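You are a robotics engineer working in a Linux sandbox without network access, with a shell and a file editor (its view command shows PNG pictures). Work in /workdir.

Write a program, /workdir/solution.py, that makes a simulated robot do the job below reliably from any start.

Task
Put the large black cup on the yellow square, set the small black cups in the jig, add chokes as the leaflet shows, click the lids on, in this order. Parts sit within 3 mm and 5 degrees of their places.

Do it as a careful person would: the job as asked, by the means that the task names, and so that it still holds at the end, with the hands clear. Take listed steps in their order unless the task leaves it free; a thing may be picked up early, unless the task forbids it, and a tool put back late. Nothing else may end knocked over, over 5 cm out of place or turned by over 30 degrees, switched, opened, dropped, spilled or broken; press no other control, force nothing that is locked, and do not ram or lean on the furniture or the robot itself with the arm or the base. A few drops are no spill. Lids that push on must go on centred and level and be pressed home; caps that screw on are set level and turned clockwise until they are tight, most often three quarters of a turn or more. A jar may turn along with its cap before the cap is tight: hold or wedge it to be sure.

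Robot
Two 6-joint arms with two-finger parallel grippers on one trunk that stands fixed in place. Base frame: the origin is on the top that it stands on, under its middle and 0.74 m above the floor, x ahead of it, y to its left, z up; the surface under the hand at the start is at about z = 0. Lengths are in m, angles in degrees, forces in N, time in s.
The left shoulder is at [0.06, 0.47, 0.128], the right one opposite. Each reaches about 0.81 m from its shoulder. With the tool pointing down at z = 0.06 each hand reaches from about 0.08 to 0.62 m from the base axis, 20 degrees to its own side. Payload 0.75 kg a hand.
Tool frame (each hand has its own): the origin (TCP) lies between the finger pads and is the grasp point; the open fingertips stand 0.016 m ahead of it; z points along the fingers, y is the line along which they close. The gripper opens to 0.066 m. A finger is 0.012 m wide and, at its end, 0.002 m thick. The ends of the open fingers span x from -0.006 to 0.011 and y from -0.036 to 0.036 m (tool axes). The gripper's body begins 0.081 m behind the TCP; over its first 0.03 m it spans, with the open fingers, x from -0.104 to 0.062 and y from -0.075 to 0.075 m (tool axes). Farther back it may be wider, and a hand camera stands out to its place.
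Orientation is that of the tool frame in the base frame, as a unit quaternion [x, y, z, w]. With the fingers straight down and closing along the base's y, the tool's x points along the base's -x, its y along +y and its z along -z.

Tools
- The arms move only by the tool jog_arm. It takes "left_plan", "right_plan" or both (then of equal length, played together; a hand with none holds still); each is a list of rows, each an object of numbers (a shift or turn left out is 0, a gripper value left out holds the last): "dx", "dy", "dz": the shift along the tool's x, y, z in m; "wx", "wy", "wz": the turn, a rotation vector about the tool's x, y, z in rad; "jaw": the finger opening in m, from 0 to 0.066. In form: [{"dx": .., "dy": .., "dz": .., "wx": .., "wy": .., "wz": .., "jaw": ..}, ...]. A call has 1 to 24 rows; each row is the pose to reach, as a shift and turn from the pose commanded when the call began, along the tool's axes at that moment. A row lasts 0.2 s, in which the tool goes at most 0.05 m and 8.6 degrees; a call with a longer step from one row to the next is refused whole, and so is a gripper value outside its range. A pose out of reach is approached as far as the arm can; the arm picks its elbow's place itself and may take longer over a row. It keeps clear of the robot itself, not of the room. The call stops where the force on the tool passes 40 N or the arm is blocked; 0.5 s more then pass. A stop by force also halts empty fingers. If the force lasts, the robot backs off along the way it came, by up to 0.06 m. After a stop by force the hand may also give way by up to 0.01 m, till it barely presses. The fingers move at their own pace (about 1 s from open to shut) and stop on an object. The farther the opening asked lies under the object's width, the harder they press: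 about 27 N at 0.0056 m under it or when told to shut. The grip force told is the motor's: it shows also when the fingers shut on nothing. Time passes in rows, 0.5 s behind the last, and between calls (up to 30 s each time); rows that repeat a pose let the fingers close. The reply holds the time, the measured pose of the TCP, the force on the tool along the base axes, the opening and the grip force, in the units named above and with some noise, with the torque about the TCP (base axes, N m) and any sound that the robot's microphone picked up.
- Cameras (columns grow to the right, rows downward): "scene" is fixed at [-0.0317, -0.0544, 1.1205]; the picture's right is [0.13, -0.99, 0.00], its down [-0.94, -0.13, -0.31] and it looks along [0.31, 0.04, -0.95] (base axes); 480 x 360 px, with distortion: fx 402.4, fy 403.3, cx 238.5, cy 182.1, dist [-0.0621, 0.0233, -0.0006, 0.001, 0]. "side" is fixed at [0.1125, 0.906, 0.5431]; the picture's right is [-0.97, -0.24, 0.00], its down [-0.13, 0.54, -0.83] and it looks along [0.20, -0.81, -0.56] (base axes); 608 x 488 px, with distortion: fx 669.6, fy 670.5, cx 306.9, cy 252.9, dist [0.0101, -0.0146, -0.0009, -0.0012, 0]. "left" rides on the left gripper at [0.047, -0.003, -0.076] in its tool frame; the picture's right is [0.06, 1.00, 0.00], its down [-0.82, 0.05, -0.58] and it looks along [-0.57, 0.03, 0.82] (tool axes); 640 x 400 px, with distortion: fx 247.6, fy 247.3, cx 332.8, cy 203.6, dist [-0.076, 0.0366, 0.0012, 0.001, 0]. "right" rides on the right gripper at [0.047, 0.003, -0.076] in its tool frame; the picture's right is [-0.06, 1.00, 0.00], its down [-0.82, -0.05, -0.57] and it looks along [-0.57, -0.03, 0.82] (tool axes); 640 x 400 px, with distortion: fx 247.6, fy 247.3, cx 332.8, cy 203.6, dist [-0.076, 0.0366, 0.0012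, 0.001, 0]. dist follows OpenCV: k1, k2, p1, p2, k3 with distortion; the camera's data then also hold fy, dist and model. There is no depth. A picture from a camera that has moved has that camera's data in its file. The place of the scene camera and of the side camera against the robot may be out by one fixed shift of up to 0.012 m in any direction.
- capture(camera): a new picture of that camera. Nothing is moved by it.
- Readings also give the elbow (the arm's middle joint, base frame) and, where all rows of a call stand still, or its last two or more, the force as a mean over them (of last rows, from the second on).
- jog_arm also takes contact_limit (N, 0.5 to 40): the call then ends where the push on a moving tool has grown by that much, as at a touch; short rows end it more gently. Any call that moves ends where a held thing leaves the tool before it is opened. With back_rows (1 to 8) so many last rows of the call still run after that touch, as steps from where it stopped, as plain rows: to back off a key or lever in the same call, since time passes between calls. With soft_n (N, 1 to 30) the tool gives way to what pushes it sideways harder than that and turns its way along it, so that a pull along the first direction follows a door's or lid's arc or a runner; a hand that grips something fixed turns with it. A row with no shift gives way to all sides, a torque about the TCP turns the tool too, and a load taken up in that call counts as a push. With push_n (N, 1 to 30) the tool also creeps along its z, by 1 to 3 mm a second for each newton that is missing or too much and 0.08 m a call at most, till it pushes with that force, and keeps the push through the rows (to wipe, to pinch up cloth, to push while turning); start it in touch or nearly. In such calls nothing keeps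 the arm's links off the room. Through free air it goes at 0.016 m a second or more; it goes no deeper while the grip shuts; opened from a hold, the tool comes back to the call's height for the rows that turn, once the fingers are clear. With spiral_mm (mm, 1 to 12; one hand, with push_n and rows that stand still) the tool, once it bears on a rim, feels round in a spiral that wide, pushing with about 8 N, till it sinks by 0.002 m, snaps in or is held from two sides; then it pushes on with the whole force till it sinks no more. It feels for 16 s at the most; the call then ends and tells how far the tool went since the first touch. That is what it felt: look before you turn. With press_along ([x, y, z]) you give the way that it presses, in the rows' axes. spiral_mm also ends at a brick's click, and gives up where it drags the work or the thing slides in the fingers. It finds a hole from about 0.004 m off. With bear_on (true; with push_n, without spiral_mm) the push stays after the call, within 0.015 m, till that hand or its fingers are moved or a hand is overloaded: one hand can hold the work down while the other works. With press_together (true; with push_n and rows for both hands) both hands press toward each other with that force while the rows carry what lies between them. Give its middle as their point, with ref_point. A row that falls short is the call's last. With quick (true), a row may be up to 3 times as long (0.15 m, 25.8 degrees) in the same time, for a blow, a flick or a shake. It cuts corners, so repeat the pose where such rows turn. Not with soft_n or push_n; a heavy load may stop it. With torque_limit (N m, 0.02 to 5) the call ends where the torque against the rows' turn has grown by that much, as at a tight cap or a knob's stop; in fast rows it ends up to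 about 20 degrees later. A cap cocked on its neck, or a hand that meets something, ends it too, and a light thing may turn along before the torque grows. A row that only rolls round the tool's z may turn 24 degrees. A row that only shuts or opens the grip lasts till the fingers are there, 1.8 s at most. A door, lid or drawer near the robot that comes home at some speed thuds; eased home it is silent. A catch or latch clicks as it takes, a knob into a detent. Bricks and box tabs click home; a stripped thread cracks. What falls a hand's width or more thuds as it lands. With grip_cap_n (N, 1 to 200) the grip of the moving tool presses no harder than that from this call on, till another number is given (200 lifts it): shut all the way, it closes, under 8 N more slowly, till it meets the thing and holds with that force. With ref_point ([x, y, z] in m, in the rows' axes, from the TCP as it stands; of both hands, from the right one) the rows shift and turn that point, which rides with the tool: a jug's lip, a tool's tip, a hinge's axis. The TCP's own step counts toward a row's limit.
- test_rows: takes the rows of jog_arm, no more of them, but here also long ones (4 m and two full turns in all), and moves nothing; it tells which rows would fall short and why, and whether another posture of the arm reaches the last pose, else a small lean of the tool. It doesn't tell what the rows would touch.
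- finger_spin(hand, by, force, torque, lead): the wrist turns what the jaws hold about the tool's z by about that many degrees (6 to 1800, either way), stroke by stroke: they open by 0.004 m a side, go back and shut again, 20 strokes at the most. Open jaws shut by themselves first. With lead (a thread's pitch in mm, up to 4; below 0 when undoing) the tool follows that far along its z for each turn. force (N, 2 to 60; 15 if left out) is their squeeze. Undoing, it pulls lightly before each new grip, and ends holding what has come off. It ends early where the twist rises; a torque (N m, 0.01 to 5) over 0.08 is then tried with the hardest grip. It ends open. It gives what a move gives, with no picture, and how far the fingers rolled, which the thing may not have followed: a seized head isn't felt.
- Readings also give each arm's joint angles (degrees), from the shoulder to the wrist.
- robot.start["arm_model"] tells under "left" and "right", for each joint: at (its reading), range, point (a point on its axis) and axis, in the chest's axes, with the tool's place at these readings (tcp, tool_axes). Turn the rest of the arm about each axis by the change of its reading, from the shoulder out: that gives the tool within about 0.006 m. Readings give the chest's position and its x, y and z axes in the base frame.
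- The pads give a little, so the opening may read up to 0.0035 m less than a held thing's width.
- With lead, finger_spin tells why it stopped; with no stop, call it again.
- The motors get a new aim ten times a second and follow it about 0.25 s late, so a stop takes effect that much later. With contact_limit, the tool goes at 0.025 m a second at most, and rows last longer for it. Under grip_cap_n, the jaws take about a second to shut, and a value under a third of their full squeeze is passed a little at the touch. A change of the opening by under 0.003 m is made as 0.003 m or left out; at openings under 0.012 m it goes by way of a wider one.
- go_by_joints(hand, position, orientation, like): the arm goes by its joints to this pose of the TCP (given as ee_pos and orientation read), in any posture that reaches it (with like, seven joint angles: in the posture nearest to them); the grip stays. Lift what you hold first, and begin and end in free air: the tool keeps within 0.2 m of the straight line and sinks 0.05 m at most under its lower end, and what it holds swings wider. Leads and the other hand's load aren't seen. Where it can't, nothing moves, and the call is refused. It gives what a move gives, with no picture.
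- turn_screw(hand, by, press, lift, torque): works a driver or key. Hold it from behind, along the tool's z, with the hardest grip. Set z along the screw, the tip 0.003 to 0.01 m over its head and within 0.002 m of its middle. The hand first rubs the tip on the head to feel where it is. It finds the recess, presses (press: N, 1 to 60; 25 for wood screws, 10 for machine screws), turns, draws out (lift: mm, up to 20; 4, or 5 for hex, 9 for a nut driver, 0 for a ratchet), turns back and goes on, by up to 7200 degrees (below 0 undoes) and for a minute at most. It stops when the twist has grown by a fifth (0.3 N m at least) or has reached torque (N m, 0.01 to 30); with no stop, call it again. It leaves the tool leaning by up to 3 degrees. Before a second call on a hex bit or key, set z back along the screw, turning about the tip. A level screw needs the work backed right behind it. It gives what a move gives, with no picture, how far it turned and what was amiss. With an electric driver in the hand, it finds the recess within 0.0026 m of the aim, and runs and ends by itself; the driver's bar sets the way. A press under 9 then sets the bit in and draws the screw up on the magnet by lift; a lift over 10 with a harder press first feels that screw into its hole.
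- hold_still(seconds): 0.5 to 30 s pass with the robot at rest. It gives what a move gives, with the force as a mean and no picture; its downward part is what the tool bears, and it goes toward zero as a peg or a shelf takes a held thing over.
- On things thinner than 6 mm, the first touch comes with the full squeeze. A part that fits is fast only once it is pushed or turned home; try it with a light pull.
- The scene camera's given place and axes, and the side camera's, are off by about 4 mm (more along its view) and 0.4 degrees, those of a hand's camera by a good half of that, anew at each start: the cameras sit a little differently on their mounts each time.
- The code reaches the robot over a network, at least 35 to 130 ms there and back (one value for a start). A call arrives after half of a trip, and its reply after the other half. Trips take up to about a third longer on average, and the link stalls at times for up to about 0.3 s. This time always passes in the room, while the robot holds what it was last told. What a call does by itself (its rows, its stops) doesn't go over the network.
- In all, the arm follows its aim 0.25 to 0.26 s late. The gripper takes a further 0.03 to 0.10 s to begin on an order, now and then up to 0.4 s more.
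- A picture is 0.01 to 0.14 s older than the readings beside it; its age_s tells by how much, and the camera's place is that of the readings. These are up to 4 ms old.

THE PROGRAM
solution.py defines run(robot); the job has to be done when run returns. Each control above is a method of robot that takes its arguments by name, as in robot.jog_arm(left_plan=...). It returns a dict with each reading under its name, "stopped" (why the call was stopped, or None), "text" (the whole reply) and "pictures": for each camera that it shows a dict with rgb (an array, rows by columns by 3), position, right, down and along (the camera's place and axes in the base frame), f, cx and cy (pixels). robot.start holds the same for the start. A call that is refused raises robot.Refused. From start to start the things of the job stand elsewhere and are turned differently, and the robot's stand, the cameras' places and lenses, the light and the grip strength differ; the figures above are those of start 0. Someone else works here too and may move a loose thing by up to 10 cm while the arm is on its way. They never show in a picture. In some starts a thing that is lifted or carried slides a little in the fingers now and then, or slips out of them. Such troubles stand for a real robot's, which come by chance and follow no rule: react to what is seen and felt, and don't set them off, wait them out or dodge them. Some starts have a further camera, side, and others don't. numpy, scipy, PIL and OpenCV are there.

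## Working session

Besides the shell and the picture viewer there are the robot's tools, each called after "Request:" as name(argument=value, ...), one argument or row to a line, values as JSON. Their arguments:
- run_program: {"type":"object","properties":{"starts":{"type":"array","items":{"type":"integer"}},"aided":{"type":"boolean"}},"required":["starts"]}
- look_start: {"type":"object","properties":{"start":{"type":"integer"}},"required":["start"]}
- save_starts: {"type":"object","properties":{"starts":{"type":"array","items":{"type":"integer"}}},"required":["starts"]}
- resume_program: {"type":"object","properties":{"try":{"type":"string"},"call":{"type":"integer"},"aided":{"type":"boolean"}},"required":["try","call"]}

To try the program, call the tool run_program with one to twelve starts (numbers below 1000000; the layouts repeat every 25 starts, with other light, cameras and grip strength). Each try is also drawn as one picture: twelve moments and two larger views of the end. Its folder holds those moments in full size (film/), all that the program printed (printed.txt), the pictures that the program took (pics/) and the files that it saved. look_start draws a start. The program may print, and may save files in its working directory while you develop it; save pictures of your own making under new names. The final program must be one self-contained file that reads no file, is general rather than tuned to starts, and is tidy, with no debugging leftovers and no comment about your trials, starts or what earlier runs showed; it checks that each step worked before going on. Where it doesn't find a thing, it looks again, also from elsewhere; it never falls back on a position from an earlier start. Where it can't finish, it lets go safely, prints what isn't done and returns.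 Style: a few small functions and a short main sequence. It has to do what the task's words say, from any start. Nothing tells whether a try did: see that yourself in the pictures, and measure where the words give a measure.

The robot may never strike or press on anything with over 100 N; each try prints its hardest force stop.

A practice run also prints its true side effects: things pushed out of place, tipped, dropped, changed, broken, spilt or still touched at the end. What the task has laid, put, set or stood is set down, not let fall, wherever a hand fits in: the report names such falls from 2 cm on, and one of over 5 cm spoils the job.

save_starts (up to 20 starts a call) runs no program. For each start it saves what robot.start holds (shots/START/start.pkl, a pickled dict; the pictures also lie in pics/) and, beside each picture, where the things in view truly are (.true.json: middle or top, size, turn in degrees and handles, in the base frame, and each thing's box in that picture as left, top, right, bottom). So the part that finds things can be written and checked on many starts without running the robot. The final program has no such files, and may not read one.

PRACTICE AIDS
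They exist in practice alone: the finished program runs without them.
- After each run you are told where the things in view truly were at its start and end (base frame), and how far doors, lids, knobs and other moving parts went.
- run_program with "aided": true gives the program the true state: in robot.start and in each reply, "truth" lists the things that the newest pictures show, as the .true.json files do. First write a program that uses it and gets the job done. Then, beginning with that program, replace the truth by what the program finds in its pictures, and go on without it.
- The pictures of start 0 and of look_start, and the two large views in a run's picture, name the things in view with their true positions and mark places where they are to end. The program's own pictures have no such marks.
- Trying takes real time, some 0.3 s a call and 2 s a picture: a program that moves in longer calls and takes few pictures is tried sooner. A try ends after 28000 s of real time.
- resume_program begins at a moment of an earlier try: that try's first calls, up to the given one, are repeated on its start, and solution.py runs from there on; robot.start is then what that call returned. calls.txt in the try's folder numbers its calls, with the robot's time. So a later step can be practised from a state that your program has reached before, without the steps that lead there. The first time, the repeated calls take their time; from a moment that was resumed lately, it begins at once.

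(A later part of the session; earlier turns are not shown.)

Request:
run_program(
  starts=[2212,2313,2414,2515,2616,2717,2818,2919,3020,3121,3222,3323],
  aided=false,
)

```text
start 2212: the program ran to its end; ended at 825 s after 615 calls; force stops 0; side effects: none; picture: runs/029_start2212/film.png
truly, at the start (base frame, m): large black cup middle [0.55, -0.167, 0.063], turned 154.0 degrees; yellow square top [0.396, -0.43, 0.0], turned -90.0 degrees; small black cup middle [0.148, -0.174, 0.018], turned 116.0 degrees; red choke middle [0.288, 0.152, 0.011], turned -179.0 degrees; small black cup middle [0.051, -0.101, 0.018], turned 42.0 degrees; blue choke middle [0.179, 0.374, 0.011], turned -151.0 degrees; small black cup middle [0.277, 0.302, 0.018], turned 96.0 degrees; yellow choke middle [0.242, 0.079, 0.011], turned 27.0 degrees; small black cup middle [0.388, 0.07, 0.018], turned -171.0 degrees; green choke middle [0.392, 0.191, 0.011], turned -152.0 degrees; cream lid middle [0.166, -0.26, 0.012], turned -55.0 degrees; cream lid middle [0.411, -0.278, 0.012], turned -149.0 degrees; cream lid middle [0.282, -0.441, 0.012], turned 18.0 degrees; cream lid middle [0.254, -0.338, 0.012], turned 36.0 degrees; leaflet middle [0.584, 0.223, 0.133], turned -85.0 degrees; masking tape middle [0.606, -0.52, 0.013], turned -90.0 degrees
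truly, at the end (base frame, m): large black cup middle [0.397, -0.429, 0.063], turned 103.0 degrees; yellow square top [0.396, -0.43, 0.0], turned -90.0 degrees; small black cup middle [0.341, -0.145, 0.026], turned 91.0 degrees; red choke middle [0.342, -0.055, 0.023], turned 172.0 degrees; small black cup middle [0.251, -0.145, 0.026], turned 27.0 degrees; blue choke middle [0.342, -0.145, 0.023], turned 129.0 degrees; small black cup middle [0.341, -0.054, 0.026], turned 72.0 degrees; yellow choke middle [0.251, -0.056, 0.023], turned 26.0 degrees; small black cup middle [0.251, -0.055, 0.026], turned 168.0 degrees; green choke middle [0.251, -0.144, 0.023], turned 177.0 degrees; cream lid middle [0.341, -0.054, 0.05], turned -64.0 degrees; cream lid middle [0.341, -0.145, 0.05], turned -143.0 degrees; cream lid middle [0.251, -0.145, 0.05], turned -50.0 degrees; cream lid middle [0.251, -0.055, 0.05], turned 66.0 degrees; masking tape middle [0.606, -0.52, 0.013], turned -90.0 degrees; leaflet middle [0.584, 0.223, 0.133], turned -85.0 degrees
Trouble: the right arm stopped short: stopped in row 4 (right hand): the held thing left the tool; the commanded pose is now the measured one
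Done.

start 2313: the program ran to its end; ended at 634 s after 477 calls; force stops 0; side effects: none; picture: runs/029_start2313/film.png
truly, at the start (base frame, m): large black cup middle [0.614, -0.263, 0.063], turned 16.0 degrees; yellow square top [0.396, -0.43, 0.0], turned -90.0 degrees; small black cup middle [0.028, -0.114, 0.018], turned -172.0 degrees; red choke middle [0.135, 0.162, 0.011], turned -34.0 degrees; small black cup middle [0.278, 0.369, 0.018], turned -101.0 degrees; blue choke middle [0.407, 0.358, 0.011], turned 82.0 degrees; small black cup middle [0.192, 0.065, 0.018], turned 61.0 degrees; yellow choke middle [0.367, 0.279, 0.011], turned 124.0 degrees; small black cup middle [0.435, -0.074, 0.018], turned -11.0 degrees; green choke middle [0.419, 0.109, 0.011], turned -120.0 degrees; cream lid middle [0.128, -0.186, 0.012], turned -60.0 degrees; cream lid middle [0.439, -0.216, 0.012], turned -177.0 degrees; cream lid middle [0.233, -0.258, 0.012], turned 158.0 degrees; cream lid middle [0.328, -0.286, 0.012], turned 123.0 degrees; leaflet middle [0.602, 0.154, 0.133], turned -84.0 degrees
truly, at the end (base frame, m): large black cup middle [0.396, -0.43, 0.063], turned -41.0 degrees; yellow square top [0.396, -0.43, 0.0], turned -90.0 degrees; small black cup middle [0.341, -0.054, 0.026], turned 180.0 degrees; red choke middle [0.341, -0.055, 0.023], turned -17.0 degrees; small black cup middle [0.251, -0.055, 0.026], turned -146.0 degrees; blue choke middle [0.341, -0.144, 0.023], turned 74.0 degrees; small black cup middle [0.251, -0.145, 0.026], turned 45.0 degrees; yellow choke middle [0.251, -0.055, 0.023], turned 86.0 degrees; small black cup middle [0.341, -0.145, 0.026], turned -9.0 degrees; green choke middle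 [0.251, -0.145, 0.023], turned -131.0 degrees; cream lid middle [0.251, -0.055, 0.05], turned -72.0 degrees; cream lid middle [0.341, -0.145, 0.05], turned -162.0 degrees; cream lid middle [0.341, -0.054, 0.05], turned 160.0 degrees; cream lid middle [0.251, -0.145, 0.05], turned 118.0 degrees; masking tape middle [0.606, -0.52, 0.013], turned -90.0 degrees
Done.

start 2414: the program ran to its end; ended at 790 s after 585 calls; force stops 0; side effects: none; picture: runs/029_start2414/film.png
truly, at the start (base frame, m): large black cup middle [0.513, -0.061, 0.063], turned -126.0 degrees; yellow square top [0.396, -0.33, 0.0], turned -90.0 degrees; small black cup middle [0.102, -0.037, 0.018], turned 41.0 degrees; red choke middle [0.23, 0.198, 0.011], turned 39.0 degrees; small black cup middle [0.459, 0.079, 0.018], turned 8.0 degrees; blue choke middle [0.405, 0.173, 0.011], turned -120.0 degrees; small black cup middle [0.191, 0.28, 0.018], turned -55.0 degrees; yellow choke middle [0.355, 0.533, 0.011], turned 113.0 degrees; small black cup middle [0.405, 0.276, 0.018], turned 78.0 degrees; green choke middle [0.274, 0.345, 0.011], turned 45.0 degrees; cream lid middle [0.13, -0.285, 0.012], turned -41.0 degrees; cream lid middle [0.304, -0.205, 0.012], turned 30.0 degrees; cream lid middle [0.215, -0.164, 0.012], turned 8.0 degrees; cream lid middle [0.262, -0.431, 0.012], turned 22.0 degrees; leaflet middle [0.627, 0.258, 0.133], turned -90.0 degrees; masking tape middle [0.606, -0.42, 0.013], turned -90.0 degrees
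truly, at the end (base frame, m): large black cup middle [0.396, -0.33, 0.063], turned -151.0 degrees; yellow square top [0.396, -0.33, 0.0], turned -90.0 degrees; small black cup middle [0.341, -0.046, 0.026], turned 27.0 degrees; red choke middle [0.34, 0.045, 0.023], turned 42.0 degrees; small black cup middle [0.251, 0.045, 0.026], turned 24.0 degrees; blue choke middle [0.341, -0.044, 0.023], turned -139.0 degrees; small black cup middle [0.341, 0.044, 0.026], turned -57.0 degrees; yellow choke middle [0.251, 0.045, 0.023], turned 35.0 degrees; small black cup middle [0.251, -0.045, 0.026], turned 39.0 degrees; green choke middle [0.251, -0.045, 0.023], turned 4.0 degrees; cream lid middle [0.341, -0.046, 0.05], turned -53.0 degrees; cream lid middle [0.251, -0.045, 0.05], turned 18.0 degrees; cream lid middle [0.341, 0.044, 0.05], turned 6.0 degrees; cream lid middle [0.251, 0.045, 0.05], turned 80.0 degrees; masking tape middle [0.606, -0.42, 0.013], turned -90.0 degrees; leaflet middle [0.627, 0.258, 0.133], turned -90.0 degrees
Trouble: the small cup is not where it was
Done.

start 2515: the program ran to its end; ended at 684 s after 500 calls; force stops 0; side effects: none; picture: runs/029_start2515/film.png
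truly, at the start (base frame, m): large black cup middle [0.588, -0.053, 0.063], turned 52.0 degrees; yellow square top [0.396, -0.33, 0.0], turned -90.0 degrees; small black cup middle [0.317, 0.316, 0.018], turned 72.0 degrees; red choke middle [0.047, 0.246, 0.011], turned 28.0 degrees; small black cup middle [0.162, -0.162, 0.018], turned 82.0 degrees; blue choke middle [0.078, 0.066, 0.011], turned 118.0 degrees; small black cup middle [0.317, 0.229, 0.018], turned -120.0 degrees; yellow choke middle [0.294, 0.455, 0.011], turned 108.0 degrees; small black cup middle [0.446, 0.223, 0.018], turned 141.0 degrees; green choke middle [0.366, 0.405, 0.011], turned -159.0 degrees; cream lid middle [0.179, 0.115, 0.012], turned 168.0 degrees; cream lid middle [0.404, 0.119, 0.012], turned -88.0 degrees; cream lid middle [0.273, -0.255, 0.012], turned 72.0 degrees; cream lid middle [0.295, -0.171, 0.012], turned -67.0 degrees; leaflet middle [0.61, 0.296, 0.133], turned -88.0 degrees
truly, at the end (base frame, m): large black cup middle [0.395, -0.331, 0.063], turned 35.0 degrees; yellow square top [0.396, -0.33, 0.0], turned -90.0 degrees; small black cup middle [0.341, 0.044, 0.026], turned 46.0 degrees; red choke middle [0.341, 0.044, 0.023], turned 40.0 degrees; small black cup middle [0.252, -0.045, 0.026], turned 75.0 degrees; blue choke middle [0.34, -0.046, 0.023], turned 116.0 degrees; small black cup middle [0.25, 0.045, 0.026], turned -143.0 degrees; yellow choke middle [0.251, 0.045, 0.023], turned 44.0 degrees; small black cup middle [0.341, -0.045, 0.026], turned 111.0 degrees; green choke middle [0.251, -0.045, 0.023], turned 142.0 degrees; cream lid middle [0.25, 0.045, 0.05], turned 173.0 degrees; cream lid middle [0.341, 0.044, 0.05], turned -97.0 degrees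; cream lid middle [0.252, -0.045, 0.05], turned 33.0 degrees; cream lid middle [0.341, -0.045, 0.05], turned -64.0 degrees; leaflet middle [0.61, 0.296, 0.133], turned -88.0 degrees; masking tape middle [0.606, -0.42, 0.013], turned -90.0 degrees
Trouble: the red choke is not where it was
Done.

start 2616: the program ran to its end; ended at 733 s after 534 calls; force stops 0; side effects: none; picture: runs/029_start2616/film.png
truly, at the start (base frame, m): large black cup middle [0.556, -0.179, 0.063], turned -33.0 degrees; yellow square top [0.396, -0.33, 0.0], turned -90.0 degrees; small black cup middle [0.41, 0.273, 0.018], turned -152.0 degrees; red choke middle [0.236, 0.519, 0.011], turned 2.0 degrees; small black cup middle [0.185, 0.187, 0.018], turned -160.0 degrees; blue choke middle [0.202, 0.264, 0.011], turned 8.0 degrees; small black cup middle [0.012, 0.278, 0.018], turned 125.0 degrees; yellow choke middle [0.411, 0.403, 0.011], turned 114.0 degrees; small black cup middle [0.43, 0.167, 0.018], turned -103.0 degrees; green choke middle [0.271, 0.156, 0.011], turned 3.0 degrees; cream lid middle [0.278, -0.243, 0.012], turned -85.0 degrees; cream lid middle [0.268, -0.148, 0.012], turned 83.0 degrees; cream lid middle [0.168, -0.199, 0.012], turned -164.0 degrees; cream lid middle [0.131, -0.044, 0.012], turned -42.0 degrees; leaflet middle [0.622, 0.213, 0.133], turned -93.0 degrees
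truly, at the end (base frame, m): large black cup middle [0.395, -0.328, 0.063], turned -74.0 degrees; yellow square top [0.396, -0.33, 0.0], turned -90.0 degrees; small black cup middle [0.341, -0.045, 0.026], turned 176.0 degrees; red choke middle [0.34, 0.045, 0.023], turned -71.0 degrees; small black cup middle [0.251, 0.045, 0.026], turned -160.0 degrees; blue choke middle [0.342, -0.045, 0.023], turned 4.0 degrees; small black cup middle [0.341, 0.045, 0.026], turned 172.0 degrees; yellow choke middle [0.251, 0.045, 0.023], turned 58.0 degrees; small black cup middle [0.251, -0.045, 0.026], turned -134.0 degrees; green choke middle [0.251, -0.046, 0.023], turned -11.0 degrees; cream lid middle [0.251, -0.045, 0.05], turned -125.0 degrees; cream lid middle [0.341, -0.045, 0.05], turned 83.0 degrees; cream lid middle [0.251, 0.045, 0.05], turned -164.0 degrees; cream lid middle [0.341, 0.045, 0.05], turned -19.0 degrees; masking tape middle [0.606, -0.42, 0.013], turned -90.0 degrees; leaflet middle [0.622, 0.213, 0.133], turned -93.0 degrees
Done.

start 2717: the program ran to its end; ended at 624 s after 450 calls; force stops 0; side effects: none; picture: runs/029_start2717/film.png
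truly, at the start (base frame, m): large black cup middle [0.537, -0.093, 0.063], turned 24.0 degrees; yellow square top [0.396, -0.33, 0.0], turned -90.0 degrees; small black cup middle [0.123, 0.124, 0.018], turned 163.0 degrees; red choke middle [0.178, 0.224, 0.011], turned -71.0 degrees; small black cup middle [0.086, -0.102, 0.018], turned 23.0 degrees; blue choke middle [0.331, 0.185, 0.011], turned 170.0 degrees; small black cup middle [0.342, 0.279, 0.018], turned -36.0 degrees; yellow choke middle [0.261, 0.508, 0.011], turned 88.0 degrees; small black cup middle [0.433, 0.253, 0.018], turned -9.0 degrees; green choke middle [0.235, 0.4, 0.011], turned -179.0 degrees; cream lid middle [0.422, 0.073, 0.012], turned -41.0 degrees; cream lid middle [0.3, -0.181, 0.012], turned -1.0 degrees; cream lid middle [0.179, -0.339, 0.012], turned 62.0 degrees; cream lid middle [0.071, -0.287, 0.012], turned -95.0 degrees; leaflet middle [0.617, 0.295, 0.133], turned -90.0 degrees; masking tape middle [0.606, -0.42, 0.013], turned -90.0 degrees
truly, at the end (base frame, m): large black cup middle [0.396, -0.329, 0.063], turned -38.0 degrees; yellow square top [0.396, -0.33, 0.0], turned -90.0 degrees; small black cup middle [0.341, 0.045, 0.026], turned -173.0 degrees; red choke middle [0.341, 0.046, 0.023], turned -63.0 degrees; small black cup middle [0.341, -0.045, 0.026], turned -4.0 degrees; blue choke middle [0.341, -0.045, 0.023], turned 156.0 degrees; small black cup middle [0.251, 0.045, 0.026], turned -68.0 degrees; yellow choke middle [0.251, 0.044, 0.023], turned 9.0 degrees; small black cup middle [0.251, -0.045, 0.026], turned -50.0 degrees; green choke middle [0.252, -0.045, 0.023], turned 159.0 degrees; cream lid middle [0.341, 0.045, 0.05], turned -51.0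 degrees; cream lid middle [0.251, 0.045, 0.05], turned 18.0 degrees; cream lid middle [0.251, -0.045, 0.05], turned 79.0 degrees; cream lid middle [0.341, -0.045, 0.05], turned -97.0 degrees; leaflet middle [0.617, 0.295, 0.133], turned -90.0 degrees; masking tape middle [0.606, -0.42, 0.013], turned -90.0 degrees
Done.

start 2818: the program ran to its end; ended at 655 s after 498 calls; force stops 0; side effects: none; picture: runs/029_start2818/film.png
truly, at the start (base frame, m): large black cup middle [0.584, -0.082, 0.063], turned -44.0 degrees; yellow square top [0.396, -0.23, 0.0], turned -90.0 degrees; small black cup middle [0.173, 0.383, 0.018], turned -157.0 degrees; red choke middle [0.201, 0.635, 0.011], turned -172.0 degrees; small black cup middle [0.01, 0.145, 0.018], turned -133.0 degrees; blue choke middle [0.296, 0.378, 0.011], turned 171.0 degrees; small black cup middle [0.355, 0.287, 0.018], turned 85.0 degrees; yellow choke middle [0.282, 0.501, 0.011], turned -11.0 degrees; small black cup middle [0.268, -0.056, 0.018], turned -147.0 degrees; green choke middle [0.276, 0.262, 0.011], turned 103.0 degrees; cream lid middle [0.248, -0.144, 0.012], turned -159.0 degrees; cream lid middle [0.106, -0.107, 0.012], turned 162.0 degrees; cream lid middle [0.16, -0.285, 0.012], turned -156.0 degrees; cream lid middle [0.408, -0.049, 0.012], turned -67.0 degrees; leaflet middle [0.607, 0.367, 0.133], turned -95.0 degrees; masking tape middle [0.606, -0.32, 0.013], turned -90.0 degrees
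truly, at the end (base frame, m): large black cup middle [0.396, -0.231, 0.063], turned -57.0 degrees; yellow square top [0.396, -0.23, 0.0], turned -90.0 degrees; small black cup middle [0.251, 0.146, 0.026], turned -167.0 degrees; red choke middle [0.341, 0.145, 0.023], turned 91.0 degrees; small black cup middle [0.251, 0.054, 0.026], turned -118.0 degrees; blue choke middle [0.34, 0.055, 0.023], turned 139.0 degrees; small black cup middle [0.341, 0.054, 0.026], turned 61.0 degrees; yellow choke middle [0.251, 0.146, 0.023], turned -75.0 degrees; small black cup middle [0.341, 0.145, 0.026], turned -128.0 degrees; green choke middle [0.251, 0.054, 0.023], turned 50.0 degrees; cream lid middle [0.341, 0.054, 0.05], turned -157.0 degrees; cream lid middle [0.341, 0.145, 0.05], turned -162.0 degrees; cream lid middle [0.251, 0.054, 0.05], turned -147.0 degrees; cream lid middle [0.251, 0.146, 0.05], turned -71.0 degrees; leaflet middle [0.607, 0.367, 0.133], turned -95.0 degrees; masking tape middle [0.606, -0.32, 0.013], turned -90.0 degrees
Trouble: the left arm stopped short: stopped in row 6 (left hand): the held thing left the tool; the commanded pose is now the measured one
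Done.

start 2919: the program ran to its end; ended at 736 s after 545 calls; force stops 0; side effects: none; picture: runs/029_start2919/film.png
truly, at the start (base frame, m): large black cup middle [0.494, -0.035, 0.063], turned 103.0 degrees; yellow square top [0.396, -0.28, 0.0], turned -90.0 degrees; small black cup middle [0.209, 0.475, 0.018], turned -178.0 degrees; red choke middle [0.33, 0.314, 0.011], turned -9.0 degrees; small black cup middle [0.044, 0.265, 0.018], turned -70.0 degrees; blue choke middle [0.189, 0.362, 0.011], turned -116.0 degrees; small black cup middle [0.331, 0.23, 0.018], turned -135.0 degrees; yellow choke middle [0.351, 0.524, 0.011], turned 56.0 degrees; small black cup middle [0.419, 0.339, 0.018], turned -59.0 degrees; green choke middle [0.423, 0.178, 0.011], turned 21.0 degrees; cream lid middle [0.193, -0.094, 0.012], turned -113.0 degrees; cream lid middle [0.312, -0.13, 0.012], turned -159.0 degrees; cream lid middle [0.14, -0.32, 0.012], turned -24.0 degrees; cream lid middle [0.27, -0.231, 0.012], turned 19.0 degrees; leaflet middle [0.579, 0.375, 0.133], turned -92.0 degrees
truly, at the end (base frame, m): large black cup middle [0.396, -0.279, 0.063], turned 54.0 degrees; yellow square top [0.396, -0.28, 0.0], turned -90.0 degrees; small black cup middle [0.251, 0.094, 0.026], turned 131.0 degrees; red choke middle [0.342, 0.095, 0.023], turned -33.0 degrees; small black cup middle [0.251, 0.006, 0.026], turned -43.0 degrees; blue choke middle [0.341, 0.006, 0.023], turned 107.0 degrees; small black cup middle [0.341, 0.095, 0.026], turned -147.0 degrees; yellow choke middle [0.252, 0.094, 0.023], turned -17.0 degrees; small black cup middle [0.341, 0.006, 0.026], turned -97.0 degrees; green choke middle [0.252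, 0.006, 0.023], turned -22.0 degrees; cream lid middle [0.341, 0.095, 0.05], turned -89.0 degrees; cream lid middle [0.251, 0.094, 0.05], turned -142.0 degrees; cream lid middle [0.251, 0.006, 0.05], turned -65.0 degrees; cream lid middle [0.341, 0.006, 0.05], turned 44.0 degrees; leaflet middle [0.579, 0.375, 0.133], turned -92.0 degrees; masking tape middle [0.606, -0.37, 0.013], turned -90.0 degrees
Done.

start 3020: the program ran to its end; ended at 658 s after 469 calls; force stops 0; side effects: none; picture: runs/029_start3020/film.png
truly, at the start (base frame, m): large black cup middle [0.512, -0.276, 0.063], turned 78.0 degrees; yellow square top [0.396, -0.43, 0.0], turned -90.0 degrees; small black cup middle [0.434, 0.102, 0.018], turned -86.0 degrees; red choke middle [0.222, 0.211, 0.011], turned -81.0 degrees; small black cup middle [0.422, 0.304, 0.018], turned -40.0 degrees; blue choke middle [0.44, 0.025, 0.011], turned -143.0 degrees; small black cup middle [0.313, 0.137, 0.018], turned 100.0 degrees; yellow choke middle [0.289, 0.404, 0.011], turned -13.0 degrees; small black cup middle [0.154, -0.07, 0.018], turned 35.0 degrees; green choke middle [0.158, 0.021, 0.011], turned 166.0 degrees; cream lid middle [0.093, -0.254, 0.012], turned 48.0 degrees; cream lid middle [0.485, -0.131, 0.012], turned -102.0 degrees; cream lid middle [0.075, -0.157, 0.012], turned -87.0 degrees; cream lid middle [0.194, -0.557, 0.012], turned 154.0 degrees; leaflet middle [0.601, 0.167, 0.133], turned -86.0 degrees
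truly, at the end (base frame, m): large black cup middle [0.397, -0.43, 0.063], turned 73.0 degrees; yellow square top [0.396, -0.43, 0.0], turned -90.0 degrees; small black cup middle [0.341, -0.055, 0.026], turned -105.0 degrees; red choke middle [0.342, -0.056, 0.023], turned -86.0 degrees; small black cup middle [0.251, -0.055, 0.026], turned -85.0 degrees; blue choke middle [0.34, -0.145, 0.023], turned -145.0 degrees; small black cup middle [0.341, -0.146, 0.026], turned 67.0 degrees; yellow choke middle [0.252, -0.056, 0.023], turned -65.0 degrees; small black cup middle [0.251, -0.145, 0.026], turned 19.0 degrees; green choke middle [0.251, -0.144, 0.023], turned 146.0 degrees; cream lid middle [0.251, -0.055, 0.05], turned 32.0 degrees; cream lid middle [0.341, -0.146, 0.05], turned -92.0 degrees; cream lid middle [0.341, -0.055, 0.05], turned -116.0 degrees; cream lid middle [0.251, -0.145, 0.05], turned -145.0 degrees; masking tape middle [0.606, -0.52, 0.013], turned -90.0 degrees
Trouble: the large cup is not where it was
Done.

start 3121: the program ran to its end; ended at 639 s after 485 calls; force stops 0; side effects: none; picture: runs/029_start3121/film.png
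truly, at the start (base frame, m): large black cup middle [0.452, -0.114, 0.063], turned 55.0 degrees; yellow square top [0.396, -0.23, 0.0], turned -90.0 degrees; small black cup middle [0.261, 0.489, 0.018], turned -93.0 degrees; red choke middle [0.246, 0.29, 0.011], turned -158.0 degrees; small black cup middle [0.043, 0.105, 0.018], turned 78.0 degrees; blue choke middle [0.436, 0.343, 0.011], turned 6.0 degrees; small black cup middle [0.334, 0.289, 0.018], turned -120.0 degrees; yellow choke middle [0.454, 0.227, 0.011], turned -44.0 degrees; small black cup middle [0.074, 0.265, 0.018], turned 32.0 degrees; green choke middle [0.369, 0.533, 0.011], turned 64.0 degrees; cream lid middle [0.149, 0.121, 0.012], turned 3.0 degrees; cream lid middle [0.195, -0.142, 0.012], turned 71.0 degrees; cream lid middle [0.318, -0.379, 0.012], turned 94.0 degrees; cream lid middle [0.121, -0.019, 0.012], turned 56.0 degrees; leaflet middle [0.628, 0.392, 0.133], turned -90.0 degrees; masking tape middle [0.606, -0.32, 0.013], turned -90.0 degrees
truly, at the end (base frame, m): large black cup middle [0.396, -0.231, 0.063], turned 19.0 degrees; yellow square top [0.396, -0.23, 0.0], turned -90.0 degrees; small black cup middle [0.251, 0.055, 0.026], turned -165.0 degrees; small black cup middle [0.251, 0.145, 0.026], turned 83.0 degrees; blue choke middle [0.341, 0.056, 0.023], turned -31.0 degrees; small black cup middle [0.341, 0.145, 0.026], turned -127.0 degrees; yellow choke middle [0.251, 0.145, 0.023], turned -74.0 degrees; small black cup middle [0.341, 0.055, 0.026], turned 65.0 degrees; green choke middle [0.25, 0.055, 0.023], turned -15.0 degrees; cream lid middle [0.341, 0.145, 0.05], turned 30.0 degrees; cream lid middle [0.341, 0.055, 0.05], turned 68.0 degrees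; cream lid middle [0.251, 0.055, 0.05], turned 146.0 degrees; cream lid middle [0.251, 0.145, 0.05], turned 49.0 degrees; leaflet middle [0.628, 0.392, 0.133], turned -90.0 degrees; masking tape middle [0.606, -0.32, 0.013], turned -90.0 degrees
Trouble: the small cup is not where it was
Done.

start 3222: the program ran to its end; ended at 687 s after 503 calls; force stops 0; side effects: none; picture: runs/029_start3222/film.png
truly, at the start (base frame, m): large black cup middle [0.606, -0.204, 0.063], turned -87.0 degrees; yellow square top [0.396, -0.43, 0.0], turned -90.0 degrees; small black cup middle [0.243, 0.089, 0.018], turned -93.0 degrees; red choke middle [0.416, 0.158, 0.011], turned 106.0 degrees; small black cup middle [0.113, 0.022, 0.018], turned -83.0 degrees; blue choke middle [0.144, 0.177, 0.011], turned -25.0 degrees; small black cup middle [0.437, 0.081, 0.018], turned 14.0 degrees; yellow choke middle [0.324, 0.222, 0.011], turned 86.0 degrees; small black cup middle [0.312, 0.37, 0.018], turned 151.0 degrees; green choke middle [0.201, 0.316, 0.011], turned 110.0 degrees; cream lid middle [0.126, -0.126, 0.012], turned 81.0 degrees; cream lid middle [0.482, -0.277, 0.012], turned 1.0 degrees; cream lid middle [0.163, -0.24, 0.012], turned 16.0 degrees; cream lid middle [0.263, -0.295, 0.012], turned -143.0 degrees; leaflet middle [0.594, 0.207, 0.133], turned -88.0 degrees
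truly, at the end (base frame, m): large black cup middle [0.397, -0.429, 0.063], turned -150.0 degrees; yellow square top [0.396, -0.43, 0.0], turned -90.0 degrees; small black cup middle [0.251, -0.144, 0.026], turned -105.0 degrees; red choke middle [0.34, -0.054, 0.023], turned 84.0 degrees; small black cup middle [0.341, -0.144, 0.026], turned -92.0 degrees; blue choke middle [0.343, -0.145, 0.023], turned -71.0 degrees; small black cup middle [0.341, -0.055, 0.026], turned -2.0 degrees; yellow choke middle [0.252, -0.055, 0.023], turned 58.0 degrees; small black cup middle [0.252, -0.055, 0.026], turned 101.0 degrees; green choke middle [0.251, -0.144, 0.023], turned 149.0 degrees; cream lid middle [0.341, -0.055, 0.05], turned 58.0 degrees; cream lid middle [0.251, -0.144, 0.05], turned 37.0 degrees; cream lid middle [0.252, -0.055, 0.05], turned 15.0 degrees; cream lid middle [0.341, -0.144, 0.05], turned -134.0 degrees; masking tape middle [0.606, -0.52, 0.013], turned -90.0 degrees; leaflet middle [0.594, 0.207, 0.133], turned -88.0 degrees
Done.

start 3323: the program ran to its end; ended at 867 s after 621 calls; force stops 0; side effects: none; picture: runs/029_start3323/film.png
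truly, at the start (base frame, m): large black cup middle [0.548, -0.293, 0.063], turned -104.0 degrees; yellow square top [0.396, -0.43, 0.0], turned -90.0 degrees; small black cup middle [0.534, -0.091, 0.018], turned 126.0 degrees; red choke middle [0.188, 0.167, 0.011], turned 86.0 degrees; small black cup middle [0.19, -0.289, 0.018], turned -94.0 degrees; blue choke middle [0.21, 0.397, 0.011], turned 19.0 degrees; small black cup middle [0.402, 0.256, 0.018], turned 67.0 degrees; yellow choke middle [0.301, 0.172, 0.011], turned 77.0 degrees; small black cup middle [0.22, 0.086, 0.018], turned -30.0 degrees; green choke middle [0.254, 0.31, 0.011], turned 24.0 degrees; cream lid middle [0.303, -0.247, 0.012], turned 39.0 degrees; cream lid middle [0.412, -0.292, 0.012], turned -1.0 degrees; cream lid middle [0.18, -0.395, 0.012], turned 13.0 degrees; cream lid middle [0.09, -0.07, 0.012], turned 155.0 degrees; leaflet middle [0.598, 0.218, 0.133], turned -88.0 degrees; masking tape middle [0.606, -0.52, 0.013], turned -90.0 degrees
truly, at the end (base frame, m): large black cup middle [0.396, -0.431, 0.063], turned -108.0 degrees; yellow square top [0.396, -0.43, 0.0], turned -90.0 degrees; small black cup middle [0.341, -0.055, 0.026], turned 143.0 degrees; red choke middle [0.341, -0.055, 0.023], turned 91.0 degrees; small black cup middle [0.251, -0.145, 0.026], turned -87.0 degrees; blue choke middle [0.34, -0.145, 0.023], turned -49.0 degrees; small black cup middle [0.251, -0.055, 0.026], turned 32.0 degrees; yellow choke middle [0.251, -0.055, 0.023], turned 60.0 degrees; small black cup middle [0.341, -0.145, 0.026], turned -53.0 degrees; green choke middle [0.252, -0.145, 0.023], turned 18.0 degrees; cream lid middle [0.341, -0.055, 0.05], turned 52.0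 degrees; cream lid middle [0.251, -0.055, 0.05], turned 23.0 degrees; cream lid middle [0.251, -0.145, 0.05], turned 55.0 degrees; cream lid middle [0.341, -0.145, 0.05], turned 104.0 degrees; masking tape middle [0.606, -0.52, 0.013], turned -90.0 degrees; leaflet middle [0.598, 0.218, 0.133], turned -88.0 degrees
Trouble: the blue choke is not where it was
Done.
```

```bash
cd /workdir && md5sum solution.py v/final1.py && wc solution.py && ls runs | tail -30 && ls runs/029_start3121 runs/029_start3121/film && ls runs/029_start3121/pics | tail -20
```

```text
1a1fade899d2f121bbdac7c4286201b2  solution.py
1a1fade899d2f121bbdac7c4286201b2  v/final1.py
 1285  7797 62100 solution.py
027_start56
027_start57
027_start58
027_start59
027_start60
027_start61
028_start1000
028_start1101
028_start1202
028_start1303
028_start1404
028_start1505
028_start1606
028_start1707
028_start1808
028_start1909
028_start2010
028_start2111
029_start2212
029_start2313
029_start2414
029_start2515
029_start2616
029_start2717
029_start2818
029_start2919
029_start3020
029_start3121
029_start3222
029_start3323
runs/029_start3121:
calls.txt
film
film.png
pics
printed.txt
solution.py

runs/029_start3121/film:
00_0s.png
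01_38s.png
02_67s.png
03_87s.png
04_112s.png
05_155s.png
06_195s.png
07_274s.png
08_345s.png
09_473s.png
10_554s.png
11_639s.png
490_right.json
490_right.png
494_right.json
494_right.png
496_right.json
496_right.png
498_right.json
498_right.png
500_right.json
500_right.png
504_right.json
504_right.png
506_right.json
506_right.png
518_right.json
518_right.png
527_right.json
527_right.png
530_right.json
530_right.png
```

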